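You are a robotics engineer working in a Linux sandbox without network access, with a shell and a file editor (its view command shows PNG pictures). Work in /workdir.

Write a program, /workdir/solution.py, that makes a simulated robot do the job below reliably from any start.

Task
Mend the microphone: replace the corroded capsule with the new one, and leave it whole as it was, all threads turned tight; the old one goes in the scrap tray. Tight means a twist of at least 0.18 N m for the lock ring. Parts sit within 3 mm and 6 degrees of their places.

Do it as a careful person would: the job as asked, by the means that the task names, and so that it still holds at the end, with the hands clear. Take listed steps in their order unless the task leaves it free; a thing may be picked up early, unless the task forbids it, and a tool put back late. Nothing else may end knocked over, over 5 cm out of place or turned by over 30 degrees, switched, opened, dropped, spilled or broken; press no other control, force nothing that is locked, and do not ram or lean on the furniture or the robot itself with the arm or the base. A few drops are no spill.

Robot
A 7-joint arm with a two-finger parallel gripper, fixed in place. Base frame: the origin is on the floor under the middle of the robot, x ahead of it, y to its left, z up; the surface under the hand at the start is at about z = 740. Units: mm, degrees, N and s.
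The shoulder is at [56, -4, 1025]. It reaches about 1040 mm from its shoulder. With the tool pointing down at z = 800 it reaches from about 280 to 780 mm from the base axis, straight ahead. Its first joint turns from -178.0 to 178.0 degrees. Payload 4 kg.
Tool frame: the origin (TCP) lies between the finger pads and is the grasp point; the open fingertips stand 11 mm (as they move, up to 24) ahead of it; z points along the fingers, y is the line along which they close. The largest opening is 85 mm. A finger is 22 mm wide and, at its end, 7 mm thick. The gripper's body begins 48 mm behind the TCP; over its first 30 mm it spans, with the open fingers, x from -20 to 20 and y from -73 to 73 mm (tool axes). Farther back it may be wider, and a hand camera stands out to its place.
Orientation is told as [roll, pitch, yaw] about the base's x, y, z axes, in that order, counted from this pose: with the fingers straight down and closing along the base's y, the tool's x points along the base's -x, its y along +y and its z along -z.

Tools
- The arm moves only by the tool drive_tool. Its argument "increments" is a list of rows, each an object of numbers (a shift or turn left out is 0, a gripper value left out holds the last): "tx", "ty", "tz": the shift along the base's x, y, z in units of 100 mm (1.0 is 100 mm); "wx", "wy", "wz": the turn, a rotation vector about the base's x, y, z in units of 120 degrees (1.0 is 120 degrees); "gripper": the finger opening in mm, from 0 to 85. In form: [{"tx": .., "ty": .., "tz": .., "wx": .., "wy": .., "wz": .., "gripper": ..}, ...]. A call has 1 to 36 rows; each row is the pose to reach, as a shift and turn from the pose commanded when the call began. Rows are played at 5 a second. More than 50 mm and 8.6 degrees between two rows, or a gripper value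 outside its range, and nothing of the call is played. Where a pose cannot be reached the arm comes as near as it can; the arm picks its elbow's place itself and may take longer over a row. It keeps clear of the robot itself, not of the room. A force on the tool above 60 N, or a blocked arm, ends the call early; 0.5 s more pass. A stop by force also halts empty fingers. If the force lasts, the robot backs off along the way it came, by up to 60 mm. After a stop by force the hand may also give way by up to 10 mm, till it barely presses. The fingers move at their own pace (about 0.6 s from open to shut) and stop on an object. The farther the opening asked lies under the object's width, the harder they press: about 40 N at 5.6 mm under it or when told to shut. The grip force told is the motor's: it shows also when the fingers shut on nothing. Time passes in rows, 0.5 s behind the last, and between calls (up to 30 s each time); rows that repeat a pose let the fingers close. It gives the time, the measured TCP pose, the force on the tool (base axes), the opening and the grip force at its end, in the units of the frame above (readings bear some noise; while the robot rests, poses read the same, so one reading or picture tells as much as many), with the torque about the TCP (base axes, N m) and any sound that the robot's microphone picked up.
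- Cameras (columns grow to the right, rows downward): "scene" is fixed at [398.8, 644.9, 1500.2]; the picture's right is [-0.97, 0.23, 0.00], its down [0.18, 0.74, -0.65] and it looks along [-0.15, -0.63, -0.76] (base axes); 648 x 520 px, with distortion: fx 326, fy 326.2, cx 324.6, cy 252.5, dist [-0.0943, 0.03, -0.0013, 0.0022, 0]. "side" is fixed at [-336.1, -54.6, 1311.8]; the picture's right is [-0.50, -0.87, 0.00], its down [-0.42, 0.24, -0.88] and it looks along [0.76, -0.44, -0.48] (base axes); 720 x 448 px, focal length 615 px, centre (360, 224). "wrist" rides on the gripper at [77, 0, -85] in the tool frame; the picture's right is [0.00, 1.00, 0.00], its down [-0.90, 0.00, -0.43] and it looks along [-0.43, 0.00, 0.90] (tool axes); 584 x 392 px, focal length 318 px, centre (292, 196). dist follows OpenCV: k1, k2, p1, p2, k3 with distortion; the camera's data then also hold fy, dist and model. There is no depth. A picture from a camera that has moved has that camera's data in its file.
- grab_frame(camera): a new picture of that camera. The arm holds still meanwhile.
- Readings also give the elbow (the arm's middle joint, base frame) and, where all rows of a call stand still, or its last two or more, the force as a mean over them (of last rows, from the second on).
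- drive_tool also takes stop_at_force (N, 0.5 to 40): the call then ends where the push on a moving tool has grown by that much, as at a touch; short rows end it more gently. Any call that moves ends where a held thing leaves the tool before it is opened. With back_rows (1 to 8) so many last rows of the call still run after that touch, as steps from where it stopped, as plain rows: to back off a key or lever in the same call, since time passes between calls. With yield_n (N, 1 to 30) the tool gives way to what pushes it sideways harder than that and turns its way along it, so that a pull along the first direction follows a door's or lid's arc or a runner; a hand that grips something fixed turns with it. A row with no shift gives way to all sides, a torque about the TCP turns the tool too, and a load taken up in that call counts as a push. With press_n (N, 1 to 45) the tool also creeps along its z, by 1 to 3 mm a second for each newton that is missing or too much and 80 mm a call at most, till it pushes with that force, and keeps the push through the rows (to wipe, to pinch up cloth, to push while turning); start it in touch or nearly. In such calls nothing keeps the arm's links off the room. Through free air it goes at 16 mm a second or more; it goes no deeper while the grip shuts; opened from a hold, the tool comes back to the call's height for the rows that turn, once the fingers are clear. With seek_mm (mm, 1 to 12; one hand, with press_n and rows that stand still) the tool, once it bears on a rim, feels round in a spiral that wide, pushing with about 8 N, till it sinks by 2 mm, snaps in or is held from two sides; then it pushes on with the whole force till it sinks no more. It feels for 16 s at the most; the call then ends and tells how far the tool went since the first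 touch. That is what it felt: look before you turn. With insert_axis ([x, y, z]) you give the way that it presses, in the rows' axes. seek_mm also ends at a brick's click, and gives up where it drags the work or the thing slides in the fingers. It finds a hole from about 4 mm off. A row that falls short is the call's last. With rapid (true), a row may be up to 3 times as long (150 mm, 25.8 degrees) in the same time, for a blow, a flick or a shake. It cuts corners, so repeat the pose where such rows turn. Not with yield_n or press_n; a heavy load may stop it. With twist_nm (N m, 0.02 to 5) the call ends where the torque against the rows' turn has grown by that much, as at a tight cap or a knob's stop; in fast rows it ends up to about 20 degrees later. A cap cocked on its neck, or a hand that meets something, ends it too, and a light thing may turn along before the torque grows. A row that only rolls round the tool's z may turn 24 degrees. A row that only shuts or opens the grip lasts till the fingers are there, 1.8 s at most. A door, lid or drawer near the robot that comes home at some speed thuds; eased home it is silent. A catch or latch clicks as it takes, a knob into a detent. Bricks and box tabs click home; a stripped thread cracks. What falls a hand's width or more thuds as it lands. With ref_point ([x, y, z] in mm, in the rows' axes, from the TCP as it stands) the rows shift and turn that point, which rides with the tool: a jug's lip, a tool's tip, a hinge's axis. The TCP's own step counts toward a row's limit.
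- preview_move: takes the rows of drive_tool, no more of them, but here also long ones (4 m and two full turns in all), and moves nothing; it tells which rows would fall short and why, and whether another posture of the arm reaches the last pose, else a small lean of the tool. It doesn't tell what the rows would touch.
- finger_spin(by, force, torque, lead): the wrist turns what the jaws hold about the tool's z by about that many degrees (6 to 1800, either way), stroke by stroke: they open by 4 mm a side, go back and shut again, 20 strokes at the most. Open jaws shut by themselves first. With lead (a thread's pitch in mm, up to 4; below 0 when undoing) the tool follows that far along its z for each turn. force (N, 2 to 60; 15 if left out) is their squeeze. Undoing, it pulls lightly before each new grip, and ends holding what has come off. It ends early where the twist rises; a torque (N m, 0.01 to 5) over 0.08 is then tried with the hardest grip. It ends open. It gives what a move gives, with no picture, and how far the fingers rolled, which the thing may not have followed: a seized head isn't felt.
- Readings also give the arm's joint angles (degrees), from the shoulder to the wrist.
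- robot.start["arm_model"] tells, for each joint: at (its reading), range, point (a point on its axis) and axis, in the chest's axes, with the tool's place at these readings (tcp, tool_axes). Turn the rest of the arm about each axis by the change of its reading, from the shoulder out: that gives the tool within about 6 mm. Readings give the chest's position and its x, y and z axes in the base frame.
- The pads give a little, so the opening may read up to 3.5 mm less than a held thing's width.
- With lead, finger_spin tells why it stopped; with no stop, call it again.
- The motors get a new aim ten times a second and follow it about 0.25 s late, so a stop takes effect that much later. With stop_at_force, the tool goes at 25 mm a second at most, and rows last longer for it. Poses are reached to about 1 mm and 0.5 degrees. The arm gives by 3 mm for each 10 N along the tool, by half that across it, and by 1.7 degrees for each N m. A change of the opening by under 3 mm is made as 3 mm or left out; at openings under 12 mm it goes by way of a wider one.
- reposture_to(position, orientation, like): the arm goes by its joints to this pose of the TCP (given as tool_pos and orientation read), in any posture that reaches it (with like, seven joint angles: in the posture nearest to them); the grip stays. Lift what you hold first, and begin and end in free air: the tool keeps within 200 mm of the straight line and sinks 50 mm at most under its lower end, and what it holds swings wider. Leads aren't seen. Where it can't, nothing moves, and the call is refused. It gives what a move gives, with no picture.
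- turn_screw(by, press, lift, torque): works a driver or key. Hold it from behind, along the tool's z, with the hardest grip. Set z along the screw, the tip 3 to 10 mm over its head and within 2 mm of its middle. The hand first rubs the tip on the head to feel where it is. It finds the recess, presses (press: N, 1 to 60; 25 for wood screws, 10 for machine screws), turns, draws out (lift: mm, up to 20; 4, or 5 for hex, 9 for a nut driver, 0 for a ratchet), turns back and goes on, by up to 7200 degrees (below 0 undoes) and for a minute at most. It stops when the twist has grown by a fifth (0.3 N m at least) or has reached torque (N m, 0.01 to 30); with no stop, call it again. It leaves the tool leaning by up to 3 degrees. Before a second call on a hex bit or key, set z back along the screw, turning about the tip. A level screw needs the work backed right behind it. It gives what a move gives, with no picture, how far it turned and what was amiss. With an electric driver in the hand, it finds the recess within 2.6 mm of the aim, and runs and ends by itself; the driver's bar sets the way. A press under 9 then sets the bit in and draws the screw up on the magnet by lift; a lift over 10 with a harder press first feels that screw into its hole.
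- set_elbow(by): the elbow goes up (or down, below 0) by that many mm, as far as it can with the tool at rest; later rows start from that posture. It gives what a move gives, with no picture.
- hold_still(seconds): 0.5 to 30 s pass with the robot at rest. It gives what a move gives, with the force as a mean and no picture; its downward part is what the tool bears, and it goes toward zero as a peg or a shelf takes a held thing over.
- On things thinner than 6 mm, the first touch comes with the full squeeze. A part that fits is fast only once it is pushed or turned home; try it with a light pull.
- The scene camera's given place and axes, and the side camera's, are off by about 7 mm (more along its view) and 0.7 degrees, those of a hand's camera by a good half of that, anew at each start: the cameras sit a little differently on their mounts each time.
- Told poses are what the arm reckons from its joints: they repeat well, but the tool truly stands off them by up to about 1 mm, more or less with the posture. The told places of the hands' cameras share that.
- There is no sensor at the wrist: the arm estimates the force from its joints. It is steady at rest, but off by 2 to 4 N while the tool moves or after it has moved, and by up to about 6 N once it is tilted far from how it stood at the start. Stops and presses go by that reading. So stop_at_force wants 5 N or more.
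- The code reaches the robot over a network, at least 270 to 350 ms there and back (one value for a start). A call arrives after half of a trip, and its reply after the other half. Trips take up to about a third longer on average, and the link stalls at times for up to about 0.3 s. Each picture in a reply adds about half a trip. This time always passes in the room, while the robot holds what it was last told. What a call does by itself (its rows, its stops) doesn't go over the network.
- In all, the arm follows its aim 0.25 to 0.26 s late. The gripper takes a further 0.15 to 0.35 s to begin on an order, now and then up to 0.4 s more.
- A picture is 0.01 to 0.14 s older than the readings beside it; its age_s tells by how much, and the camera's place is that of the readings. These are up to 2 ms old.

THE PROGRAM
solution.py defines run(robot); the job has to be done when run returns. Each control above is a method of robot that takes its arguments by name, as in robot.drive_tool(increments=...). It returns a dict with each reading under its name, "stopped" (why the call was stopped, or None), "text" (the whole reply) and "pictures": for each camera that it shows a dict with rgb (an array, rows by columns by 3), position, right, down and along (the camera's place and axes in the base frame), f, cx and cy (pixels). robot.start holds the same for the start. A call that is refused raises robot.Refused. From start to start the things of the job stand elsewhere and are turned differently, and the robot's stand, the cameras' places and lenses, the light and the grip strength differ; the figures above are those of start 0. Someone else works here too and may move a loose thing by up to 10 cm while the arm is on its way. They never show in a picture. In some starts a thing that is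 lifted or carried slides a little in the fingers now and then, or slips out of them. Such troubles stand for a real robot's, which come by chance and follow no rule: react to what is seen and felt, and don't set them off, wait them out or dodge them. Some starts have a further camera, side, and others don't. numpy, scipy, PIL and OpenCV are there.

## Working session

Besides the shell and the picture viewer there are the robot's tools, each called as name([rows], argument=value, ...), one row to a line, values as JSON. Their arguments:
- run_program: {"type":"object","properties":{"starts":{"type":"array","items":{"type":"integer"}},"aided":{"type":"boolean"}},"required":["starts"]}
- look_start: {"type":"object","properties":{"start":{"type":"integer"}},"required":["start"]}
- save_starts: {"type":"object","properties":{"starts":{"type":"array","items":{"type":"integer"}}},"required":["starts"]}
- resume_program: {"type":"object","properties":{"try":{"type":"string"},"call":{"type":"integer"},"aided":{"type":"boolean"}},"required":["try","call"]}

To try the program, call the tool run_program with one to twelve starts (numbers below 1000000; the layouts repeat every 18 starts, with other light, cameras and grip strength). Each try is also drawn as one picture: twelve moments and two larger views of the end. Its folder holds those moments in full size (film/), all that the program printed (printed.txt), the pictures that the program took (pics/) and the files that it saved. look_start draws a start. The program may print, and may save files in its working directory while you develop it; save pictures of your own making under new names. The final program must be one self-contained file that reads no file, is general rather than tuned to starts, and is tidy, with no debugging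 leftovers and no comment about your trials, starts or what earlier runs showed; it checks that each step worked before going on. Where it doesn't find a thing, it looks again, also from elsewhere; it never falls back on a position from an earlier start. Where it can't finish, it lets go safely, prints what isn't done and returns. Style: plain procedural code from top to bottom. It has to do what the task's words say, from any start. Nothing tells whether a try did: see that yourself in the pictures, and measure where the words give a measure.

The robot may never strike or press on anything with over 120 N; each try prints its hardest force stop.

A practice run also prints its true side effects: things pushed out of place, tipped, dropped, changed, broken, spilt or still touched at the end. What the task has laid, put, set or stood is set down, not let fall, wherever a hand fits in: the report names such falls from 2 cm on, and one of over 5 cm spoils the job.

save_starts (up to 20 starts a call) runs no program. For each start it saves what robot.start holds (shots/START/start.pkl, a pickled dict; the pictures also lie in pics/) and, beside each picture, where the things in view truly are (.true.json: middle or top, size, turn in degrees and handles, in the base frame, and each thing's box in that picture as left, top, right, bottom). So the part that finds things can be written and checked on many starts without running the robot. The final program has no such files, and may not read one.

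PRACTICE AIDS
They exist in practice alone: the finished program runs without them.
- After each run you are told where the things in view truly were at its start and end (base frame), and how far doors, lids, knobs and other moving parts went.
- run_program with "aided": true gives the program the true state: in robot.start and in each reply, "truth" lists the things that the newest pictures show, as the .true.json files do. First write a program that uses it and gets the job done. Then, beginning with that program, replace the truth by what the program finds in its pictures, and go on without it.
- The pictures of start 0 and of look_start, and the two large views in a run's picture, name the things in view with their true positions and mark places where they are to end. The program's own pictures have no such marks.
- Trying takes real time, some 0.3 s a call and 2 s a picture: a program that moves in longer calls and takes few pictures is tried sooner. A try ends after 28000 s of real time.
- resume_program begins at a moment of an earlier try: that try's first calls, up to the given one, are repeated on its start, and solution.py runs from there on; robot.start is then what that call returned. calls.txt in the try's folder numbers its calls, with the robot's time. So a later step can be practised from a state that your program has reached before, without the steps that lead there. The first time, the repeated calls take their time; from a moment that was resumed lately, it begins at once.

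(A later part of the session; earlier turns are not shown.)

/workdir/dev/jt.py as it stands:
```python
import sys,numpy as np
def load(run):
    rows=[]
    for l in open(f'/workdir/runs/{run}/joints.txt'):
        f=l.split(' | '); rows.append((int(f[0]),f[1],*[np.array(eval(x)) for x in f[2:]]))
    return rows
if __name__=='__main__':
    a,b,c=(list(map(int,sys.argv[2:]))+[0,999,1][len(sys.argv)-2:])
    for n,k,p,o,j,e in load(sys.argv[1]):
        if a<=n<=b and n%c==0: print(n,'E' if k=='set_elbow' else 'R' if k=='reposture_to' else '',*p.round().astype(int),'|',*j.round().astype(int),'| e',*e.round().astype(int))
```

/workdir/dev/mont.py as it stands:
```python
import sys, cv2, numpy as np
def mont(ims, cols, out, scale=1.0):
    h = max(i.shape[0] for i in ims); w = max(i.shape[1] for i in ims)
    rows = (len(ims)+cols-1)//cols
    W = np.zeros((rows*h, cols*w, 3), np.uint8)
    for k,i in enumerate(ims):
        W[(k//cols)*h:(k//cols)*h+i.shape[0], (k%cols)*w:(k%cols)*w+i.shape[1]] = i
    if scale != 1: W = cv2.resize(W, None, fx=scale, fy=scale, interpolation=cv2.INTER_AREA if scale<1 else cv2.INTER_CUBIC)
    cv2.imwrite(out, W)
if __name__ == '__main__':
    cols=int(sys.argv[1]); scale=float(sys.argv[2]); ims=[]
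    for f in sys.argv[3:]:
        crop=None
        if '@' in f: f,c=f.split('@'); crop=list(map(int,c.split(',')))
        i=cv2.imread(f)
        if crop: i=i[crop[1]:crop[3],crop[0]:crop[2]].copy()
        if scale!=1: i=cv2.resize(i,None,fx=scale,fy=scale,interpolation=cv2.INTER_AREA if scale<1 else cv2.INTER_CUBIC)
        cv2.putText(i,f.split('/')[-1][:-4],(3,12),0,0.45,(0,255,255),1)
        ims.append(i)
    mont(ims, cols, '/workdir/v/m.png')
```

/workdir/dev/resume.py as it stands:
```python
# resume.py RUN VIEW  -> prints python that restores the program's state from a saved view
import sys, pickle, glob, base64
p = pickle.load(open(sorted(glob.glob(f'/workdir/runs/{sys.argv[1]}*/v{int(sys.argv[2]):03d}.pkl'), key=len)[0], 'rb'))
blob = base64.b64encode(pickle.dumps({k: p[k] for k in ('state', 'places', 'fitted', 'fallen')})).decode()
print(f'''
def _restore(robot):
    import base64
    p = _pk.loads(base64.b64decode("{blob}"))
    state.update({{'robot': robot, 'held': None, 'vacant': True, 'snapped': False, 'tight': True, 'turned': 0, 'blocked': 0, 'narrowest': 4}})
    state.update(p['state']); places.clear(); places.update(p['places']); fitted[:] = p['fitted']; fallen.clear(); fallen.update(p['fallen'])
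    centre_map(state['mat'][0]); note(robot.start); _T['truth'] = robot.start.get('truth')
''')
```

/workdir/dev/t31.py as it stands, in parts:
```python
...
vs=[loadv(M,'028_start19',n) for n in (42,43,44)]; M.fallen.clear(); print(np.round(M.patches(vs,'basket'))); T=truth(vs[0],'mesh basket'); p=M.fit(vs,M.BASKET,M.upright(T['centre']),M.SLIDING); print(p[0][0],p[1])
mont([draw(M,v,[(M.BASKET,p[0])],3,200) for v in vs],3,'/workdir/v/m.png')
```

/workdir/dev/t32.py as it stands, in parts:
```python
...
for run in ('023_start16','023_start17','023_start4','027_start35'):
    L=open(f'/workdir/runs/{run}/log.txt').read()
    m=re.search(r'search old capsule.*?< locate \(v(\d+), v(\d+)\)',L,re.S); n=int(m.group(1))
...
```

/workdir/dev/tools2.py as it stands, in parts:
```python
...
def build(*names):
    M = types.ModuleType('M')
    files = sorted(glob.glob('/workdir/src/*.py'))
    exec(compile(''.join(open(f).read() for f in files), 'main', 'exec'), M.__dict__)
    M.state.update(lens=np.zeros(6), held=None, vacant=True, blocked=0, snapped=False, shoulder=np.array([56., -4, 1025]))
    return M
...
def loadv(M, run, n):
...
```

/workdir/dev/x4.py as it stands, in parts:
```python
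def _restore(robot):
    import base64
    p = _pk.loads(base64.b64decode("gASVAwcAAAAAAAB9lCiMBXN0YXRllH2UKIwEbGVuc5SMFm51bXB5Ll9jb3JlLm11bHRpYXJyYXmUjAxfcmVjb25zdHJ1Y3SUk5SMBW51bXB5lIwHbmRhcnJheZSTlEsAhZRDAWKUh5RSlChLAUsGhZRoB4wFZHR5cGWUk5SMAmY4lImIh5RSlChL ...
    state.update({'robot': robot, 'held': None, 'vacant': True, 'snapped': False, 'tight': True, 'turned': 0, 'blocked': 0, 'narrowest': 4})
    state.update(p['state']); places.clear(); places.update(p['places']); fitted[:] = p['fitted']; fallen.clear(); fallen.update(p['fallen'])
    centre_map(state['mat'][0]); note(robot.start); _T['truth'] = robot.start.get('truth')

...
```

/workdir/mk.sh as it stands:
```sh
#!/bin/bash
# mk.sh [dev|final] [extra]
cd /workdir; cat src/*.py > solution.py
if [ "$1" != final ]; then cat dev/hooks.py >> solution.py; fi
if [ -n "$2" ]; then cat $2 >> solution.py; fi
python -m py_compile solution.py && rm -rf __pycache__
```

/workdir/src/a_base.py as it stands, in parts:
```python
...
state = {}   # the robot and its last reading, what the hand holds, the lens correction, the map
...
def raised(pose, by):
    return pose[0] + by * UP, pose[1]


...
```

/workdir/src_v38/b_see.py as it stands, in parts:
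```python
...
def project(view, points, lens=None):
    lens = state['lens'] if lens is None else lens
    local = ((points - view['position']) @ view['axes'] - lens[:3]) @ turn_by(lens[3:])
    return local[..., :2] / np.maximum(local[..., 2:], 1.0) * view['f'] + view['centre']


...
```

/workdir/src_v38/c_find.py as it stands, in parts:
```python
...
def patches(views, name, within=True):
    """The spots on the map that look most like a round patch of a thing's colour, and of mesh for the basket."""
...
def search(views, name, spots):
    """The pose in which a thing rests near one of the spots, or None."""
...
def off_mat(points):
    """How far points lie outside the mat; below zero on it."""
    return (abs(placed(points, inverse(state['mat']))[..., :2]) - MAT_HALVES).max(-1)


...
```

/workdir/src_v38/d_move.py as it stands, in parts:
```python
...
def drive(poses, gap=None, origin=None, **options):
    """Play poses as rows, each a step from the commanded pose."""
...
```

run_program(starts=[71,73,74], aided=true)

```text
start 71: the program ran to its end; ended at 742 s after 247 calls; force stops 0; side effects: none; picture: runs/041_start71/film.png
truly, at the start (base frame, mm): studio microphone middle [216.0, -597.0, 783.0], turned -168.0 degrees; foam windshield middle [216.0, -597.0, 862.0], turned -168.0 degrees; capsule middle [101.0, -626.0, 750.0], turned 8.0 degrees; lock ring middle [216.0, -597.0, 820.0], turned -168.0 degrees; scrap tray top [325.0, -735.0, 744.0], turned 0.0 degrees
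truly, at the end (base frame, mm): studio microphone middle [216.0, -597.0, 783.0], turned -168.0 degrees; foam windshield middle [217.0, -597.0, 862.0], turned -175.0 degrees; capsule middle [216.0, -597.0, 841.0], turned 12.0 degrees; lock ring middle [216.0, -597.0, 820.0], turned 175.0 degrees; corroded capsule middle [307.0, -740.0, 754.0], turned -94.0 degrees; scrap tray top [325.0, -736.0, 744.0], turned 0.0 degrees; scrap tray middle [325.0, -736.0, 751.0], turned 180.0 degrees; fuse cap middle [410.0, -625.0, 753.0], turned 180.0 degrees; terminal nut middle [410.0, -560.0, 748.0], turned 180.0 degrees; pointer knob middle [410.0, -690.0, 748.0], turned -180.0 degrees; terminal nut middle [410.0, -500.0, 748.0], turned 180.0 degrees; screening can middle [410.0, -760.0, 769.0], turned -180.0 degrees; capsule holder middle [20.0, -726.0, 749.0], turned 180.0 degrees; leaflet middle [221.0, -911.0, 873.0], turned 180.0 degrees; pointer knob middle [480.0, -625.0, 748.0], turned -180.0 degrees; lamp lens middle [480.0, -560.0, 749.0], turned 180.0 degrees
truly, parts that move: mailer left inner wall turns from 90 (shut) to 0 (open) degrees: 0 at the start, 0 to 0 on the way, 0 at the end; mailer left wall top turns from 90 (shut) to 0 (open) degrees: 0 at the start, 0 to 0 on the way, 0 at the end; mailer left back ear turns from 90 (shut) to 0 (open) degrees: 0 at the start, 0 to 0 on the way, 0 at the end
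the foam slipped out of the fingers
the microphone is mended
calls 247 pics 54 sim 742.4 real 689

start 73: the program ran to its end; ended at 173 s after 71 calls; force stops 0; side effects: none; picture: runs/041_start73/film.png
truly, at the start (base frame, mm): studio microphone middle [385.0, -309.0, 783.0], turned -139.0 degrees; foam windshield middle [385.0, -309.0, 862.0], turned -139.0 degrees; capsule middle [275.0, -491.0, 750.0], turned -58.0 degrees; lock ring middle [385.0, -309.0, 820.0], turned -139.0 degrees; scrap tray top [573.0, -255.0, 744.0], turned 45.0 degrees; safety tape middle [153.0, -493.0, 748.0], turned -139.0 degrees; master tape middle [88.0, -428.0, 748.0], turned -132.0 degrees; label middle [290.0, -609.0, 815.0], turned -135.0 degrees; drive middle [217.0, -557.0, 748.0], turned -133.0 degrees; mailer left inner wall middle [43.0, -555.0, 741.0], turned to 0.0 degrees (shut 90.0, open 0.0); capsule holder middle [350.0, -463.0, 749.0], turned -135.0 degrees; mailer left wall top middle [17.0, -582.0, 741.0], turned to 0.0 degrees (shut 90.0, open 0.0); label feeder middle [319.0, -637.0, 777.0], turned -135.0 degrees; mailer left outer wall middle [-10.0, -608.0, 741.0], turned to -0.0 degrees (shut 90.0, open 0.0); mailer left front ear middle [-81.0, -557.0, 741.0], turned to -0.0 degrees (shut 90.0, open 0.0); mailer left back ear middle [42.0, -680.0, 741.0], turned to 0.0 degrees (shut 90.0, open 0.0)
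truly, at the end (base frame, mm): studio microphone middle [385.0, -309.0, 783.0], turned -139.0 degrees; foam windshield middle [385.0, -309.0, 862.0], turned -139.0 degrees; capsule middle [275.0, -491.0, 750.0], turned -58.0 degrees; lock ring middle [385.0, -309.0, 820.0], turned -139.0 degrees; scrap tray top [573.0, -255.0, 744.0], turned 45.0 degrees; terminal nut middle [467.0, -28.0, 748.0], turned -135.0 degrees; terminal nut middle [509.0, -71.0, 748.0], turned -135.0 degrees; fuse cap middle [555.0, -117.0, 753.0], turned -135.0 degrees; lamp lens middle [559.0, -21.0, 749.0], turned -135.0 degrees; pointer knob middle [601.0, -163.0, 748.0], turned -135.0 degrees; pointer knob middle [605.0, -67.0, 748.0], turned -135.0 degrees; screening can middle [650.0, -212.0, 769.0], turned -135.0 degrees
truly, parts that move: mailer left inner wall turns from 90 (shut) to 0 (open) degrees: 0 at the start, 0 to 0 on the way, 0 at the end; mailer left wall top turns from 90 (shut) to 0 (open) degrees: 0 at the start, 0 to 0 on the way, 0 at the end; mailer left outer wall turns from 90 (shut) to 0 (open) degrees: -0 at the start, -0 to -0 on the way, -0 at the end; mailer left front ear turns from 90 (shut) to 0 (open) degrees: -0 at the start, -0 to -0 on the way, -0 at the end; mailer left back ear turns from 90 (shut) to 0 (open) degrees: 0 at the start, 0 to 0 on the way, 0 at the end
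stopping: the new capsule was not found
not done: scrapping the old capsule, seating the new capsule, seating the basket, seating the ring, seating the foam
calls 71 pics 28 sim 172.7 real 124

start 74: the program ran to its end; ended at 824 s after 266 calls; force stops 0; side effects: none; picture: runs/041_start74/film.png
truly, at the start (base frame, mm): studio microphone middle [107.0, -651.0, 783.0], turned 163.0 degrees; foam windshield middle [107.0, -651.0, 862.0], turned 163.0 degrees; capsule middle [164.0, -522.0, 750.0], turned -143.0 degrees; lock ring middle [107.0, -651.0, 820.0], turned 163.0 degrees; scrap tray top [275.0, -635.0, 744.0], turned 0.0 degrees; master tape middle [-190.0, -415.0, 748.0], turned -177.0 degrees; safety tape middle [-190.0, -507.0, 748.0], turned 176.0 degrees; mailer left inner wall middle [-312.0, -474.0, 741.0], turned to 0.0 degrees (shut 90.0, open 0.0); mailer left wall top middle [-349.0, -474.0, 741.0], turned to 0.0 degrees (shut 90.0, open 0.0); mailer left front ear middle [-401.0, -386.0, 741.0], turned to -0.0 degrees (shut 90.0, open 0.0)
truly, at the end (base frame, mm): studio microphone middle [107.0, -634.0, 783.0], turned 167.0 degrees; foam windshield middle [107.0, -634.0, 862.0], turned 166.0 degrees; capsule middle [107.0, -634.0, 841.0], turned -13.0 degrees; lock ring middle [107.0, -634.0, 820.0], turned 150.0 degrees; corroded capsule middle [249.0, -634.0, 754.0], turned -91.0 degrees; scrap tray top [275.0, -636.0, 744.0], turned 0.0 degrees; leaflet middle [120.0, -841.0, 873.0], turned 180.0 degrees; capsule holder middle [-30.0, -626.0, 749.0], turned -180.0 degrees; scrap tray middle [275.0, -636.0, 751.0], turned 180.0 degrees; screening can middle [360.0, -660.0, 769.0], turned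 -180.0 degrees; label middle [-175.0, -686.0, 815.0], turned 180.0 degrees; pointer knob middle [360.0, -590.0, 748.0], turned -180.0 degrees; fuse cap middle [360.0, -525.0, 753.0], turned 180.0 degrees; label feeder middle [-175.0, -726.0, 777.0], turned 180.0 degrees; drive middle [-190.0, -597.0, 748.0], turned -178.0 degrees; screening can middle [430.0, -660.0, 769.0], turned -180.0 degrees
truly, parts that move: mailer left inner wall turns from 90 (shut) to 0 (open) degrees: 0 at the start, 0 to 0 on the way, 0 at the end; mailer left wall top turns from 90 (shut) to 0 (open) degrees: 0 at the start, 0 to 0 on the way, 0 at the end; mailer left front ear turns from 90 (shut) to 0 (open) degrees: -0 at the start, -0 to -0 on the way, -0 at the end; mailer left outer wall turns from 90 (shut) to 0 (open) degrees: -0 at the start, -0 to -0 on the way, -0 at the end; mailer left back ear turns from 90 (shut) to 0 (open) degrees: 0 at the start, 0 to 0 on the way, 0 at the end
the microphone is mended
calls 266 pics 60 sim 823.9 real 738
```

```bash
cd /workdir && cut -c1-190 runs/041_start73/log.txt | head -60; echo; grep -n -B4 -A2 "MOVED microphone" runs/041_start74/log.txt | cut -c1-230 | head -60
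```

```text
> find_microphone #0 t0
  search microphone <[ 383.  -307.7  740. ] yaw 0.0 tilt 0.0> [0.88, 0.23, 0.2, 0.1, 0.07] T [385.0, -309.0, 783.0] y-139.0 t0
  fit (v2, v3, v4) moved [ 1.4 -3.6  0. ] turn [0. 0. 0.] q 0.96
  #9 reposture_to {'position': [406.3, -123.2, 1100.2], 'orientation': [0.0, 25.1, 136.2], 'like': [-7.430644957709688, 20.0, 0.0, 90.0, 0.0, 70.0, -24.08630581911271]} t 17.90 [406.4, -122.
  fit (v5, v6, v7, v8) moved [1.7 1.8 0. ] turn [0. 0. 0.] q 0.96
  fit (v2, v3, v4) moved [-1.2 -0.2  0. ] turn [ 0.   0.  -1.5] q 0.90
< find_microphone None [-3.2  1.4 -0.6  0.5  0.  -0. ] <[ 397.4 -292.2  740. ] yaw -45.0 tilt 0.0>
> survey #20 t42
  #26 reposture_to {'position': [425.8, -320.8, 1100.1], 'orientation': [0.0, 24.8, 134.9], 'like': [-39.8633917500763, 20.0, 0.0, 90.0, 0.0, 70.0, -3.7395650408763856]} t 56.80 [425.4, -320
  fit (v10, v11, v12) moved [-0.1 -0.1  0. ] turn [0. 0. 0.] q 0.95
  search holder <[ 350.6 -463.2  740. ] yaw 135.1 tilt 0.0> [0.94, 0.94, 0.94, 0.39, 0.39] T [350.0, -463.0, 749.0] y-135.0 t0
  search tray <[ 572.8 -254.8  740. ] yaw 44.9 tilt 0.0> [0.75, 0.74, 0.41, 0.23, 0.23] 
  search new capsule <[ 549.8 -609.5  749. ] yaw 152.5 tilt 80.0> [0.52, 0.45, 0.43, 0.43, 0.4] T [275.0, -491.0, 750.0] y-58.0 t100
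> stand_up new capsule #28 t60
  > locate new capsule True #28 t60
    #32 drive_tool {} t 75.50 [556.3, -603.7, 948.6] F [-2.4, 8.9, 8.3] Mz 0.25 gap 84.00 0.00 [] 
    fit (v13, v14) moved [-5.2 -3.9  0. ] turn [ 0.2 -0.1 -0.3] q 0.19
    search new capsule None [0.46, 0.45, 0.44, 0.42, 0.41] T [275.0, -491.0, 750.0] y-58.0 t100
    > survey 1.00 .. #33 t76
      fit (v15, v16, v17) moved [-0.2 -0.1  0. ] turn [0. 0. 0.] q 0.96
      fit (v15, v16, v17) moved [-0.1  0.   0. ] turn [ 0.   0.  -0.2] q 0.94
      fit (v15, v16, v17) moved [0.  0.2 0. ] turn [ 0.   0.  -0.1] q 0.72
      search new capsule <[ 532.8 -642.6  756.1] yaw 19.7 tilt 79.0> [0.53, 0.52, 0.51, 0.49, 0.46] T [275.0, -491.0, 750.0] y-58.0 t100
    #41 reposture_to {'position': [425.5, -108.2, 1101.0], 'orientation': [0.0, 25.1, 135.3], 'like': [-3.3326973804994715, 20.0, 0.0, 90.0, 0.0, 70.0, -28.368151877553203]} t 97.30 [425.6, 
    #42 drive_tool {} t 102.20 [534.9, -639.4, 954.5] F [-2.1, 11.3, 9.4] Mz 0.21 gap 82.70 0.10 [] 
    #43 drive_tool {} t 103.50 [535.0, -639.6, 954.3] F [-2.7, 11.5, 8.9] Mz 0.20 gap 82.70 0.00 [] 
    #46 drive_tool {} t 111.30 [521.7, -652.3, 950.0] F [-12.9, 7.0, 11.2] Mz -0.15 gap 82.40 0.00 [] 
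    search new capsule None [0.2, 0.19, 0.19, 0.18, 0.18] T [275.0, -491.0, 750.0] y-58.0 t100
    fit (v18, v19) moved [ 1.8 -0.7  0. ] turn [-0.  -0.  -6.5] q 0.08
    search new capsule None [0.47, 0.41, 0.41, 0.4, 0.39] T [275.0, -491.0, 750.0] y-58.0 t100
    > survey 1.70 .. #47 t111
      fit (v20, v21, v22) moved [-0.1 -0.1  0. ] turn [0. 0. 0.] q 0.94
      fit (v20, v21, v22) moved [ 0.  -0.1  0. ] turn [ 0.   0.  -0.1] q 0.85
      fit (v20, v21, v22) moved [0.2 0.3 0. ] turn [0. 0. 0.] q 0.76
      search new capsule None [0.46, 0.45, 0.45, 0.43, 0.43] T [275.0, -491.0, 750.0] y-58.0 t100
    > survey 0.30 .. #53 t127
      #54 reposture_to {'position': [499.5, -33.9, 1099.8], 'orientation': [-0.1, 24.9, 134.8], 'like': [9.539605985398753, 20.0, 0.0, 90.0, 0.0, 70.0, -40.61154135219863]} t 134.60 [499.7, 
      #57 reposture_to {'position': [351.0, -182.3, 1100.2], 'orientation': [0.1, 25.1, 135.1], 'like': [-24.320972397959643, 20.0, 0.0, 90.0, 0.0, 70.0, -12.86049907709014]} t 140.70 [351.3
      fit (v23, v24, v25) moved [-0.1 -0.   0. ] turn [0. 0. 0.] q 0.96
      fit (v23, v24, v25) moved [0.1 0.2 0. ] turn [ 0.   0.  -0.1] q 0.95
      fit (v23, v24, v25) moved [-0.2 -0.2  0. ] turn [0. 0. 0.] q 0.72
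      search new capsule None [0.49, 0.48, 0.47, 0.39, 0.37] T [275.0, -491.0, 750.0] y-58.0 t100
    > survey 1.00 .. #61 t146
      #64 reposture_to {'position': [185.5, -377.8, 1100.0], 'orientation': [-0.1, 24.7, 134.8], 'like': [-83.40098596859276, 20.0, 0.0, 90.0, 0.0, 70.0, 26.619871193205398]} t 157.00 [184.8
      #67 reposture_to {'position': [426.4, -320.7, 1099.5], 'orientation': [0.0, 25.0, 135.1], 'like': [-39.854397093439815, 20.0, 0.0, 90.0, 0.0, 70.0, -3.711659317022253]} t 163.00 [426.0
      fit (v26, v27, v28) moved [-0.1 -0.1  0. ] turn [0. 0. 0.] q 0.96
      fit (v26, v27, v28) moved [0.1 0.1 0. ] turn [ 0.   0.  -0.2] q 0.94
      fit (v26, v27, v28) moved [-0.2  0.1  0. ] turn [0.  0.  0.1] q 0.75
      search new capsule None [0.53, 0.49, 0.43, 0.41, 0.41] T [275.0, -491.0, 750.0] y-58.0 t100
Traceback (most recent call last):
  File "solution.py", line 1412, in run
    attempt(stand_up, 'new capsule')
    ~~~~~~~^^^^^^^^^^^^^^^^^^^^^^^^^
  File "solution.py", line 1362, in attempt
    if step(name):
       ~~~~^^^^^^
  File "solution.py", line 1507, in g
    try: r = f(*a, **k)
             ~^^^^^^^^^
  File "solution.py", line 1110, in stand_up

116-  < locate (v28) <[ 107.2 -650.1  740. ] yaw 162.5 tilt 0.0> T [107.0, -651.0, 783.0] y164.0 t0
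117-    < descend -0.30
118-  < close_on True hold <[0.1 0.  9.9] yaw -179.9 tilt 0.0> world <[ 106.7 -650.3  849.6] yaw 162.7 tilt 0.2> T [107.0, -651.0, 842.0] y-17.0 t1 gap 12.00 44.70
119-  > lift_off old capsule #129 t422
120:    !! MOVED microphone #130 [ 107. -651.  783.] -> T [107.0, -645.0, 783.0] y163.0 t0 tool <[ 106.9 -645.9  859.8] yaw -17.3 tilt 1.7>
121-    #130 drive_tool {} t 425.40 [106.9, -645.9, 859.8] F [0.5, -0.3, -13.3] Mz 0.13 gap 12.00 45.00 [] 
122:    !! MOVED microphone #131 [ 107. -645.  783.] -> T [106.0, -638.0, 783.0] y163.0 t0 tool <[ 106.2 -640.5  861.2] yaw -17.2 tilt 4.0>
123-    #131 drive_tool {'stop_at_force': 10} t 428.10 [106.2, -640.5, 861.2] F [-0.4, 2.4, -4.5] Mz 0.08 gap 12.00 45.10 [] stopped in row 1: the arm was blocked; the commanded pose is now the measured one
124-    #132 drive_tool {'stop_at_force': 10} t 429.60 [106.1, -640.4, 861.3] F [-1.3, 2.6, -4.5] Mz -0.03 gap 12.00 45.00 [] stopped in row 1: the force on the tool changed by as much as was asked; the commanded pose now lies on 
--
135-  < locate (v30, v31) <[ 106.7 -637.3  740. ] yaw 167.1 tilt 0.0> T [107.0, -638.0, 783.0] y163.0 t0
136-    < descend -0.60
137-  < close_on True hold <[ 0.   0.  10.1] yaw 179.9 tilt 0.0> world <[ 106.4 -637.7  851. ] yaw 166.6 tilt 0.1> T [107.0, -638.0, 843.0] y-14.0 t1 gap 12.40 44.60
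138-  > lift_off old capsule #147 t467
139:    !! MOVED microphone #148 [ 106. -638.  783.] -> T [107.0, -634.0, 783.0] y167.0 t0 tool <[ 106.9 -638.2  885.1] yaw -12.8 tilt 0.0>
140-    #148 drive_tool {} t 470.60 [106.9, -638.2, 885.1] F [-0.1, -0.1, -0.4] Mz 0.00 gap 12.00 44.80 ['heard: pop'] 
141-  < lift_off True
```

```bash
cd /workdir && sed -n 108,142p runs/041_start74/log.txt | cut -c1-260; python dev/jt.py 041_start74 120 149; python - <<'EOF'
import pickle,glob
p=pickle.load(open(glob.glob('/workdir/shots/*/start.pkl')[0],'rb'))
print(p['arm_model'])
EOF
```

```text
  > set_down <[ 264.4 -516.3  770. ] yaw 60.0 tilt 0.0> #117 t394
      #121 drive_tool {'stop_at_force': 7} t 405.20 [264.5, -516.5, 786.1] F [0.7, -0.3, 0.8] Mz -0.05 gap 41.60 35.20 [] stopped in row 6: the force on the tool changed by as much as was asked; the commanded pose now lies on the row's line, as far along as th
    < descend 0.15
< take_off True
> scrap old capsule #123 t408
  > locate microphone #123 t408
    fit (v28) moved [ 0.1 -0.1  0. ] turn [0. 0. 0.] q 0.89
    fit (v28) moved [-0. -0.  0.] turn [0.  0.  0.5] q 0.88
  < locate (v28) <[ 107.2 -650.1  740. ] yaw 162.5 tilt 0.0> T [107.0, -651.0, 783.0] y164.0 t0
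    < descend -0.30
  < close_on True hold <[0.1 0.  9.9] yaw -179.9 tilt 0.0> world <[ 106.7 -650.3  849.6] yaw 162.7 tilt 0.2> T [107.0, -651.0, 842.0] y-17.0 t1 gap 12.00 44.70
  > lift_off old capsule #129 t422
    !! MOVED microphone #130 [ 107. -651.  783.] -> T [107.0, -645.0, 783.0] y163.0 t0 tool <[ 106.9 -645.9  859.8] yaw -17.3 tilt 1.7>
    #130 drive_tool {} t 425.40 [106.9, -645.9, 859.8] F [0.5, -0.3, -13.3] Mz 0.13 gap 12.00 45.00 [] 
    !! MOVED microphone #131 [ 107. -645.  783.] -> T [106.0, -638.0, 783.0] y163.0 t0 tool <[ 106.2 -640.5  861.2] yaw -17.2 tilt 4.0>
    #131 drive_tool {'stop_at_force': 10} t 428.10 [106.2, -640.5, 861.2] F [-0.4, 2.4, -4.5] Mz 0.08 gap 12.00 45.10 [] stopped in row 1: the arm was blocked; the commanded pose is now the measured one
    #132 drive_tool {'stop_at_force': 10} t 429.60 [106.1, -640.4, 861.3] F [-1.3, 2.6, -4.5] Mz -0.03 gap 12.00 45.00 [] stopped in row 1: the force on the tool changed by as much as was asked; the commanded pose now lies on the row's line, as far along as th
    #133 drive_tool {'stop_at_force': 10} t 431.30 [106.3, -640.5, 861.4] F [-0.3, 2.0, -6.6] Mz 0.12 gap 12.00 44.90 [] stopped in row 1: the force on the tool changed by as much as was asked; the commanded pose now lies on the row's line, as far along as the
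  < lift_off False
< scrap False
> scrap old capsule #135 t435
  > locate microphone #135 t435
    fit (v29) moved [-0.4 13.1  0. ] turn [0. 0. 0.] q 0.93
    fit (v29) moved [ 0.1 -0.   0. ] turn [ 0.   0.  -1.9] q 0.83
    search microphone <[ 106.8 -636.9  740. ] yaw -3.2 tilt 0.0> [0.81] T [107.0, -638.0, 783.0] y163.0 t0
    fit (v30, v31) moved [-0.1 -0.4  0. ] turn [0. 0. 0.] q 0.97
    fit (v30, v31) moved [-0.  -0.1  0. ] turn [ 0.   0.  -0.9] q 0.78
  < locate (v30, v31) <[ 106.7 -637.3  740. ] yaw 167.1 tilt 0.0> T [107.0, -638.0, 783.0] y163.0 t0
    < descend -0.60
  < close_on True hold <[ 0.   0.  10.1] yaw 179.9 tilt 0.0> world <[ 106.4 -637.7  851. ] yaw 166.6 tilt 0.1> T [107.0, -638.0, 843.0] y-14.0 t1 gap 12.40 44.60
  > lift_off old capsule #147 t467
    !! MOVED microphone #148 [ 106. -638.  783.] -> T [107.0, -634.0, 783.0] y167.0 t0 tool <[ 106.9 -638.2  885.1] yaw -12.8 tilt 0.0>
    #148 drive_tool {} t 470.60 [106.9, -638.2, 885.1] F [-0.1, -0.1, -0.4] Mz 0.00 gap 12.00 44.80 ['heard: pop'] 
  < lift_off True
  > locate tray #149 t473
120  264 -516 792 | -68 48 2 82 -2 50 44 | e 175 -293 1304
121  264 -516 786 | -68 49 2 82 -2 49 44 | e 176 -295 1301
122  264 -516 786 | -68 49 2 82 -2 49 44 | e 176 -295 1301
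123  264 -516 836 | -68 45 2 80 -2 55 44 | e 168 -275 1324
124  108 -650 910 | -81 54 16 45 -13 81 6 | e 110 -340 1268
126  107 -649 907 | -85 54 4 46 -3 80 70 | e 86 -341 1271
127  107 -651 908 | -85 54 4 45 -3 80 70 | e 86 -341 1270
128  107 -650 860 | -85 56 3 50 -3 74 70 | e 87 -349 1259
129  107 -650 860 | -85 56 3 50 -3 73 70 | e 87 -349 1259
130  107 -646 860 | -85 57 4 48 -3 76 70 | e 87 -352 1253
131  106 -640 861 | -85 58 4 45 -3 80 70 | e 88 -358 1245
132  106 -640 861 | -85 58 3 46 -3 80 70 | e 87 -357 1246
133  106 -640 861 | -85 58 4 46 -3 80 70 | e 88 -357 1246
134  106 -640 862 | -85 58 4 46 -3 80 70 | e 88 -357 1246
135  106 -640 912 | -85 56 4 40 -3 87 70 | e 87 -350 1257
136  107 -650 910 | -81 54 16 46 -13 81 6 | e 110 -339 1269
138  107 -637 909 | -86 52 -1 50 1 78 90 | e 76 -332 1283
140  107 -637 945 | -76 52 27 46 -21 85 -43 | e 132 -325 1283
141  107 -637 909 | -74 54 33 51 -27 81 -77 | e 151 -329 1270
143  107 -638 945 | -84 51 6 45 -4 84 56 | e 89 -326 1289
144  107 -638 909 | -85 52 2 50 -2 78 74 | e 82 -332 1283
145  107 -637 909 | -85 52 2 50 -2 78 74 | e 82 -331 1283
146  106 -637 859 | -85 54 2 54 -2 72 74 | e 83 -341 1270
147  106 -638 861 | -85 54 2 54 -2 71 73 | e 83 -340 1271
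148  107 -638 885 | -85 53 2 52 -2 75 74 | e 83 -336 1277
149  107 -637 915 | -85 52 2 49 -2 79 74 | e 82 -330 1285
{'at': [-64.79, 16.55, 1.86, 80.83, -0.52, 82.64, -113.37], 'range': [[-175.0, 175.0], [-126.0, 126.0], [-175.0, 175.0], [2.0, 145.0], [-175.0, 175.0], [-117.0, 117.0], [-175.0, 175.0]], 'point': [[60.0, 0.0, -128.4], [55.1, -2.3, 0.0], [74.9, -59.2, 201.7], [106.3, -110.9, 403.3], [194.1, -298.1, 376.5], [235.9, -394.5, 362.9], [236.0, -394.4, 195.4]], 'axis': [[0.0, 0.0, 1.0], [0.9048, 0.4259, 0.0], [-0.1213, 0.2577, -0.9586], [0.9175, 0.3976, -0.0092], [-0.3932, 0.9104, 0.1283], [0.918, 0.3965, -0.0002], [0.0003, -0.0001, 1.0]], 'slides': [False, False, False, False, False, False, False], 'tcp': [236.0, -394.4, 53.4], 'tool_axes': [[-1.0, 0.0001, 0.0003], [0.0001, 1.0, 0.0001], [-0.0003, 0.0001, -1.0]]}
```

```bash
cd /workdir && for f in runs/0{29,30,31,38,41}_start*/log.txt; do echo -n "$(echo $f | cut -d/ -f2) "; grep -A3 "> lift_off old capsule" $f | grep -v "> lift_off" | head -3 | grep -v "locate\|< lift_off True" | cut -c1-130 | tr -s ' ' | tr '\n' '|'; echo; done
```

```text
029_start38  #146 drive_tool {} t 454.40 [106.9, -650.9, 884.8] F [-0.7, -0.1, -0.6] Mz -0.20 gap 12.00 51.70 ['heard: pop'] |
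029_start39  #127 drive_tool {} t 393.20 [193.4, -521.2, 885.4] F [-1.1, 0.0, -1.1] Mz -0.08 gap 11.90 47.80 ['heard: pop'] |
029_start40  #128 drive_tool {} t 403.50 [439.5, -397.7, 885.0] F [-1.0, 0.3, -0.4] Mz -0.10 gap 12.00 52.70 ['heard: pop'] |
029_start41  #127 drive_tool {} t 394.10 [416.9, -303.9, 885.4] F [-1.1, 0.1, -4.0] Mz 0.05 gap 11.90 39.80 ['heard: pop'] |
029_start42  #155 drive_tool {} t 467.80 [530.1, -375.7, 885.0] F [-0.9, -0.5, -1.7] Mz -0.12 gap 11.90 38.60 ['heard: pop'] |
029_start43  #146 drive_tool {} t 434.00 [516.5, -247.7, 884.3] F [-0.7, 1.3, 0.0] Mz 0.02 gap 12.20 52.00 ['heard: pop'] |
029_start44  #127 drive_tool {} t 406.90 [158.8, -610.6, 886.1] F [-0.6, -0.4, -1.6] Mz -0.08 gap 11.90 41.90 ['heard: pop'] |
029_start45  #127 drive_tool {} t 387.50 [281.4, -472.7, 884.6] F [0.0, 0.8, 0.0] Mz 0.04 gap 11.80 42.30 ['heard: pop'] |
029_start46  #130 drive_tool {} t 406.40 [246.2, -548.7, 884.6] F [0.0, -0.9, 1.0] Mz -0.14 gap 12.00 43.30 ['heard: pop'] |
029_start47  #127 drive_tool {} t 385.80 [476.0, -289.9, 884.7] F [-0.7, 2.0, -1.7] Mz 0.12 gap 11.90 47.70 ['heard: pop'] |
029_start48  #110 drive_tool {} t 348.70 [122.9, -526.3, 885.3] F [0.0, 1.3, -0.7] Mz -0.14 gap 12.00 43.80 ['heard: pop'] |
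029_start49  #147 drive_tool {} t 449.60 [438.0, -289.5, 885.1] F [0.2, 0.4, -4.1] Mz -0.07 gap 12.00 45.30 ['heard: pop'] |
030_start50  #112 drive_tool {} t 353.90 [175.2, -572.3, 884.4] F [1.9, 0.6, -1.9] Mz -0.03 gap 11.90 55.30 ['heard: pop'] |
030_start51  #113 drive_tool {} t 372.10 [214.6, -606.1, 884.9] F [2.4, -0.1, -1.0] Mz -0.11 gap 12.00 50.20 ['heard: pop'] |
030_start52  #133 drive_tool {} t 413.40 [143.7, -447.4, 885.5] F [0.0, -0.7, -2.9] Mz 0.09 gap 11.90 41.90 ['heard: pop'] |
030_start53  #126 drive_tool {} t 402.60 [216.4, -597.3, 885.1] F [0.5, 1.5, -1.9] Mz -0.03 gap 11.90 43.00 ['heard: pop'] |
030_start54  #128 drive_tool {} t 389.50 [226.4, -387.4, 884.8] F [0.2, -0.6, 0.0] Mz -0.01 gap 12.00 57.60 ['heard: pop'] |
030_start55  #134 drive_tool {} t 402.00 [386.0, -311.0, 885.2] F [1.9, 0.6, -2.1] Mz 0.26 gap 11.90 27.70 ['heard: pop'] |
030_start56  #131 drive_tool {} t 426.60 [107.0, -652.1, 885.3] F [0.2, 2.2, -1.0] Mz -0.12 gap 12.00 43.20 ['heard: pop'] |
030_start57  #128 drive_tool {} t 390.00 [193.2, -520.4, 885.4] F [1.8, -0.4, -0.7] Mz -0.15 gap 12.10 39.50 ['heard: pop'] |
030_start58  #128 drive_tool {} t 401.90 [438.0, -395.7, 885.5] F [0.2, -0.3, -0.1] Mz -0.09 gap 12.10 46.60 ['heard: pop'] |
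030_start59  #128 drive_tool {} t 397.20 [417.9, -306.7, 884.7] F [0.1, 0.6, -2.7] Mz -0.09 gap 12.20 52.80 ['heard: pop'] |
030_start60  #130 drive_tool {} t 415.80 [531.0, -375.9, 885.1] F [0.5, -0.1, -2.5] Mz -0.29 gap 12.00 40.90 ['heard: pop'] |
030_start61  #144 drive_tool {} t 433.80 [516.5, -249.3, 885.3] F [0.6, 0.0, -1.8] Mz -0.13 gap 12.00 27.50 ['heard: pop'] | !! SLID old capsule #145 in tool [ 0.7 -0.8 17.6] -> [ 1.2 -0.7 23.7] T [517.0, -248.0, 891.0] y34.0 t2 tool <[ 516.4 -249.3 |
031_start12  #180 drive_tool {} t 507.10 [124.4, -526.1, 885.4] F [-0.2, 0.0, -0.8] Mz -0.22 gap 12.00 43.30 ['heard: pop'] | !! DROP old capsule row 1 [124.2, -526.4, 911.7] None None| !! SLID old capsule #181 in tool [ 0.7 0.2 17.6] -> [ 80.9 -139.8 161.3] T [216.0, -394.0, 750.0] y-54.0 t100 tool <[ 124.2|
031_start13  #248 drive_tool {} t 681.10 [438.1, -288.0, 885.3] F [-0.4, 1.5, -1.9] Mz -0.37 gap 12.20 43.60 ['heard: pop'] | !! DROP old capsule row 1 [437.5, -287.9, 900.8] None None| !! SLID old capsule #249 in tool [-0.8 0.1 18.1] -> [-0.3 4.7 53.8] T [440.0, -292.0, 847.0] y93.0 t26 tool <[ 437.5 -287.9 |
031_start19 
031_start62  #171 drive_tool {} t 500.10 [157.3, -612.2, 885.0] F [-2.2, 1.6, -1.1] Mz 0.01 gap 12.00 43.90 ['heard: pop'] |
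031_start63  #186 drive_tool {} t 518.50 [281.4, -475.0, 884.5] F [3.6, -0.9, -0.3] Mz -0.21 gap 12.00 46.40 ['heard: pop'] |
031_start64  #226 drive_tool {} t 638.60 [245.5, -546.9, 884.9] F [0.0, -0.8, -0.2] Mz -0.09 gap 12.00 50.40 ['heard: pop'] | !! DROP old capsule row 1 [245.6, -546.8, 912.6] None None| !! SLID old capsule #227 in tool [ 0.4 0.2 17.8] -> [-0.4 -0.8 61.6] T [245.0, -546.0, 851.0] y5.0 t1 tool <[ 245.6 -546.8 9|
031_start65  #172 drive_tool {} t 512.90 [474.8, -287.8, 884.8] F [-0.8, -1.4, -2.1] Mz -0.09 gap 11.90 50.70 ['heard: pop'] |
031_start66  #171 drive_tool {} t 479.10 [122.8, -524.5, 884.7] F [1.7, -0.7, -0.8] Mz -0.07 gap 12.00 42.00 ['heard: pop'] | !! DROP old capsule row 1 [122.9, -524.8, 908.5] None None| !! SLID old capsule #172 in tool [ 0.3 0.3 17.9] -> [ 45.7 142.7 158.3] T [83.0, -669.0, 750.0] y16.0 t100 tool <[ 122.9 -524|
038_start13 
038_start19  #252 drive_tool {} t 684.10 [385.7, -310.2, 885.0] F [1.4, -2.3, -1.8] Mz 0.05 gap 12.00 44.80 ['heard: pop'] | !! DROP old capsule row 1 [386.0, -310.1, 905.9] None None| !! SLID old capsule #253 in tool [-0.1 0.3 18.1] -> [ 55.5 72.2 155.6] T [475.0, -327.0, 750.0] y-102.0 t100 tool <[ 386. -|
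038_start65  !! MOVED microphone #175 [ 476. -290. 783.] -> T [473.0, -288.0, 783.0] y-134.0 t0 tool <[ 475.3 -289.5 884.9] yaw 46.2 tilt| #175 drive_tool {} t 513.60 [475.3, -289.5, 884.9] F [-0.4, -0.8, -3.0] Mz -0.10 gap 11.90 50.70 ['heard: pop'] |
038_start67  #236 drive_tool {} t 684.30 [438.0, -288.4, 885.0] F [-1.0, -0.3, -3.3] Mz -0.04 gap 12.00 50.60 ['heard: pop'] |
038_start68  #138 drive_tool {} t 426.10 [175.2, -572.2, 884.3] F [1.9, 2.5, -0.4] Mz -0.22 gap 12.00 52.10 ['heard: pop'] | !! DROP old capsule row 1 [174.8, -572.0, 910.3] None None| !! SLID old capsule #139 in tool [ 0.2 -0.3 17.3] -> [-0.6 0.8 59.3] T [175.0, -571.0, 851.0] y17.0 t1 tool <[ 174.8 -572. |
038_start69  #183 drive_tool {} t 539.40 [213.3, -606.0, 885.0] F [-1.3, -1.0, -1.0] Mz -0.18 gap 12.20 48.00 ['heard: pop'] |
041_start71  #126 drive_tool {} t 401.70 [216.2, -597.4, 885.3] F [-0.7, -0.7, -0.3] Mz 0.21 gap 12.00 31.70 ['heard: pop'] |
041_start73 
041_start74  !! MOVED microphone #130 [ 107. -651. 783.] -> T [107.0, -645.0, 783.0] y163.0 t0 tool <[ 106.9 -645.9 859.8] yaw -17.3 tilt| #130 drive_tool {} t 425.40 [106.9, -645.9, 859.8] F [0.5, -0.3, -13.3] Mz 0.13 gap 12.00 45.00 [] | !! MOVED microphone #131 [ 107. -645. 783.] -> T [106.0, -638.0, 783.0] y163.0 t0 tool <[ 106.2 -640.5 861.2] yaw -17.2 tilt|
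```

```bash
cd /workdir; sed -n 126,140p runs/041_start74/calls.txt; python dev/resume.py 041_start74 28 > dev/x4.py && cat >> dev/x4.py <<'EOF'
def _rep(tag):
    r = state['reading']; print(tag, r['tool_pos'], r['orientation'], r['ft_force'], r['joint angles'][1:6:2], r['stopped'], 'pop' in r['text'])
def _run(robot):
    _restore(robot); _rep('start')
    a = state['aim']
    for k in range(1, 9):
        drive([raised(a, 1.5*k)]*3, origin=raised(a, 1.5*(k-1))); _rep(str(1.5*k))
    drive([a]*3, origin=raised(a, 12)); _rep('back')
    drive([raised(a, 20)]*3, origin=a); _rep('quick')
EOF
./mk.sh dev dev/x4.py; grep -n "set_gap\|gap 12" runs/041_start74/log.txt | head -3 | cut -c1-100; python - <<'EOF'
import pickle
print(pickle.load(open('/workdir/runs/041_start74/v028.pkl','rb'))['call'])
EOF
sed -n 148,165p runs/041_start74/calls.txt
```

```text
126 416.3 s drive_tool
127 417.4 s drive_tool
128 420.2 s drive_tool
129 422.0 s drive_tool
130 425.4 s drive_tool
131 428.1 s drive_tool
132 429.6 s drive_tool
133 431.3 s drive_tool
134 433.7 s drive_tool
135 435.0 s drive_tool
136 439.3 s drive_tool
137 439.7 s grab_frame
138 444.5 s drive_tool
139 444.9 s grab_frame
140 450.7 s drive_tool
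118:  < close_on True hold <[0.1 0.  9.9] yaw -179.9 tilt 0.0> world <[ 106.7 -650.3  849.6] yaw 162
121:    #130 drive_tool {} t 425.40 [106.9, -645.9, 859.8] F [0.5, -0.3, -13.3] Mz 0.13 gap 12.00 45
123:    #131 drive_tool {'stop_at_force': 10} t 428.10 [106.2, -640.5, 861.2] F [-0.4, 2.4, -4.5] Mz
125
148 470.6 s drive_tool
149 472.6 s drive_tool
150 477.3 s drive_tool
151 477.7 s grab_frame
152 481.8 s drive_tool
153 483.6 s drive_tool
154 486.1 s drive_tool
155 488.0 s drive_tool
156 489.3 s drive_tool
157 491.9 s drive_tool
158 492.3 s grab_frame
159 496.5 s drive_tool
160 496.9 s grab_frame
161 502.1 s drive_tool
162 504.7 s drive_tool
163 505.1 s grab_frame
164 509.4 s drive_tool
165 509.8 s grab_frame
```

resume_program(try="041_start74", call=129, aided=true)

```text
start 74: the program ran to its end; ended at 437 s after 10 calls; force stops 0; side effects: mc worn is still touched; picture: runs/042_start74/film.png
truly, at the start (base frame, mm): studio microphone middle [107.0, -651.0, 783.0], turned 163.0 degrees; foam windshield middle [107.0, -651.0, 862.0], turned 163.0 degrees; capsule middle [164.0, -522.0, 750.0], turned -143.0 degrees; lock ring middle [107.0, -651.0, 820.0], turned 163.0 degrees; scrap tray top [275.0, -635.0, 744.0], turned 0.0 degrees; master tape middle [-190.0, -415.0, 748.0], turned -177.0 degrees; safety tape middle [-190.0, -507.0, 748.0], turned 176.0 degrees; mailer left inner wall middle [-312.0, -474.0, 741.0], turned to 0.0 degrees (shut 90.0, open 0.0); mailer left wall top middle [-349.0, -474.0, 741.0], turned to 0.0 degrees (shut 90.0, open 0.0); mailer left front ear middle [-401.0, -386.0, 741.0], turned to -0.0 degrees (shut 90.0, open 0.0)
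truly, at the end (base frame, mm): studio microphone middle [108.0, -646.0, 783.0], turned 163.0 degrees; mesh basket middle [265.0, -517.0, 770.0], turned -137.0 degrees; foam windshield middle [165.0, -537.0, 768.0], turned 173.0 degrees; capsule middle [-31.0, -626.0, 773.0], turned -50.0 degrees; lock ring middle [24.0, -537.0, 748.0], turned 150.0 degrees; corroded capsule middle [108.0, -647.0, 842.0], turned -17.0 degrees; scrap tray top [275.0, -635.0, 744.0], turned 0.0 degrees; capsule holder middle [-30.0, -626.0, 749.0], turned 180.0 degrees; leaflet middle [120.0, -841.0, 873.0], turned 180.0 degrees; scrap tray middle [275.0, -635.0, 751.0], turned 180.0 degrees; screening can middle [360.0, -660.0, 769.0], turned -180.0 degrees; pointer knob middle [360.0, -590.0, 748.0], turned -180.0 degrees; label middle [-175.0, -686.0, 815.0], turned 180.0 degrees; fuse cap middle [360.0, -525.0, 753.0], turned 180.0 degrees; label feeder middle [-175.0, -726.0, 777.0], turned 180.0 degrees; drive middle [-190.0, -597.0, 748.0], turned -178.0 degrees
truly, parts that move: mailer left inner wall turns from 90 (shut) to 0 (open) degrees: 0 at the start, 0 to 0 on the way, 0 at the end; mailer left wall top turns from 90 (shut) to 0 (open) degrees: 0 at the start, 0 to 0 on the way, 0 at the end; mailer left front ear turns from 90 (shut) to 0 (open) degrees: -0 at the start, -0 to -0 on the way, -0 at the end; mailer left outer wall turns from 90 (shut) to 0 (open) degrees: -0 at the start, -0 to -0 on the way, -0 at the end
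start [106.7, -650.3, 859.6] [0.2, 0.0, 162.8] [-0.3, -3.3, -0.4] [56.1, 50.5, 73.2] None False
1.5 [106.7, -650.3, 859.6] [0.2, 0.0, 162.8] [-0.2, -3.9, -1.9] [56.1, 50.5, 73.2] None False
3.0 [106.7, -650.3, 859.6] [0.2, 0.0, 162.8] [-0.1, -4.9, -4.7] [56.1, 50.5, 73.3] None False
4.5 [106.7, -650.3, 859.6] [0.2, 0.0, 162.8] [-0.1, -5.4, -6.0] [56.1, 50.5, 73.3] None False
6.0 [106.6, -650.2, 859.6] [0.1, 0.0, 162.7] [-0.2, -6.0, -8.7] [56.1, 50.5, 73.3] None False
7.5 [106.6, -650.2, 859.6] [-0.1, -0.2, 162.7] [-1.5, -4.2, -9.4] [56.3, 50.0, 73.9] None False
9.0 [106.4, -649.1, 859.7] [-0.2, -0.3, 162.6] [-1.7, -3.5, -12.3] [56.3, 50.0, 74.0] None False
10.5 [106.6, -648.1, 859.9] [-0.6, -0.3, 162.7] [-1.1, 2.2, -14.7] [56.5, 49.6, 74.6] None False
12.0 [106.9, -648.5, 859.9] [-0.5, -0.3, 162.7] [-1.5, -0.4, -14.6] [56.5, 49.6, 74.5] None False
back [107.0, -648.3, 860.0] [-0.3, -0.3, 162.7] [-2.8, 5.6, -0.4] [56.3, 50.0, 74.1] None False
quick [107.9, -647.1, 860.2] [-1.2, -0.5, 162.7] [1.8, -2.8, -10.4] [56.8, 48.8, 75.7] None False
calls 10 pics 0 sim 436.7 real 15
```

```bash
cd /workdir/dev && cat > t40.py <<'EOF'
from tools2 import *
import re, os
M=build()
def surveys():
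    out=[]
    for d in sorted(glob.glob('/workdir/runs/0[234][0-9]_start*')):
        run=os.path.basename(d)
        if run[:3]<'022' or not os.path.exists(d+'/log.txt'): continue
        txt=open(d+'/log.txt').read()
        m=re.search(r'> survey #\d+ t\d+\n(?:.*reposture.*\n)*  fit \(v(\d+), v(\d+), v(\d+)\)', txt)
        if not m or not txt.startswith('> find_mic'): continue
        out.append((run,[int(x) for x in m.groups()]))
    return out
def true_spot(run):
    txt=open(f'/workdir/runs/{run}/log.txt').read()
    m=re.search(r'search new capsule .* T \[(.*?)\]', txt)
    if m: return np.array([float(x) for x in m.group(1).split(',')])
    m=re.search(r'< locate .*?<\[(.*?)\]', txt)
    return np.array([float(x) for x in m.group(1).split()])
def lv(run,n):
    p = pickle.load(open(f'/workdir/runs/{run}/v{n:03d}.pkl', 'rb'))
    return loadv(M, run, n)
if __name__=='__main__':
    seen=set(); data=[]; ims=[]
    for run,ns in surveys():
        s=int(run.split('start')[1])
        if s in seen: continue
        seen.add(s)
        vs=[loadv(M,run,n) for n in ns]; T=true_spot(run)
        data.append((run,ns,T))
        sp=M.patches(vs,'new capsule',M.off_mat(M.state['grid'])<160)
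        d=[np.hypot(*(x-T)[:2]) for x in sp]
        rank=[k for k,x in enumerate(d) if x<16]
        print(run, len(sp), 'rank', rank[:1], round(min(d)))
        row=[]
        for v in vs:
            u=M.project(v,T[None])[0].round().astype(int)
            im=cv2.copyMakeBorder(v['rgb'][:,:,::-1],400,400,400,400,cv2.BORDER_CONSTANT)
            u=np.clip(u,-300,800); row.append(im[u[1]+378:u[1]+422,u[0]+378:u[0]+422])
        im=cv2.resize(np.hstack(row),None,fx=1.5,fy=1.5,interpolation=cv2.INTER_CUBIC)
        cv2.putText(im,f'{s} r{rank[:1]}',(2,11),0,0.4,(0,255,255),1); ims.append(im)
    pickle.dump(data,open('surv.pkl','wb')); mont(ims,7,'/workdir/v/m.png')
EOF
python t40.py | awk '{printf "%s | ", $0} NR%4==0 {print ""}'
```

```text
022_start1 8 rank [0] 10 | 022_start16 8 rank [0] 7 | 022_start17 8 rank [0] 11 | 022_start18 8 rank [0] 9 | 
022_start29 8 rank [0] 12 | 022_start3 8 rank [0] 9 | 022_start7 8 rank [0] 10 | 022_start8 8 rank [0] 8 | 
023_start0 8 rank [0] 10 | 023_start2 8 rank [0] 8 | 023_start4 8 rank [0] 12 | 023_start5 8 rank [7] 9 | 
023_start6 8 rank [7] 9 | 023_start9 8 rank [0] 9 | 025_start10 8 rank [0] 11 | 025_start12 8 rank [0] 10 | 
025_start13 8 rank [0] 11 | 025_start14 8 rank [2] 8 | 025_start15 8 rank [0] 9 | 025_start19 8 rank [0] 10 | 
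025_start21 8 rank [] 69 | 025_start25 8 rank [0] 9 | 027_start34 8 rank [0] 10 | 027_start35 8 rank [0] 8 | 
027_start36 8 rank [0] 11 | 027_start37 8 rank [0] 11 | 029_start38 8 rank [0] 2 | 029_start39 8 rank [0] 2 | 
029_start40 8 rank [] 63 | 029_start41 8 rank [] 63 | 029_start42 8 rank [] 164 | 029_start43 8 rank [0] 3 | 
029_start44 8 rank [0] 3 | 029_start45 8 rank [0] 2 | 029_start46 8 rank [0] 2 | 029_start47 8 rank [5] 3 | 
029_start48 8 rank [0] 3 | 029_start49 8 rank [0] 1 | 030_start50 8 rank [0] 9 | 030_start51 8 rank [0] 12 | 
030_start52 8 rank [0] 9 | 030_start53 8 rank [0] 11 | 030_start54 8 rank [0] 8 | 030_start55 8 rank [0] 12 | 
030_start56 8 rank [0] 10 | 030_start57 8 rank [0] 10 | 030_start58 8 rank [6] 10 | 030_start59 8 rank [] 72 | 
030_start60 8 rank [2] 12 | 030_start61 8 rank [] 269 | 031_start62 8 rank [0] 7 | 031_start63 8 rank [0] 11 | 
031_start64 8 rank [0] 10 | 031_start65 8 rank [0] 11 | 031_start66 8 rank [0] 11 | 038_start67 8 rank [0] 10 | 
038_start68 8 rank [0] 9 | 038_start69 8 rank [0] 12 | 041_start71 8 rank [0] 10 | 041_start73 8 rank [] 266 | 
041_start74 8 rank [0] 9 | 
```

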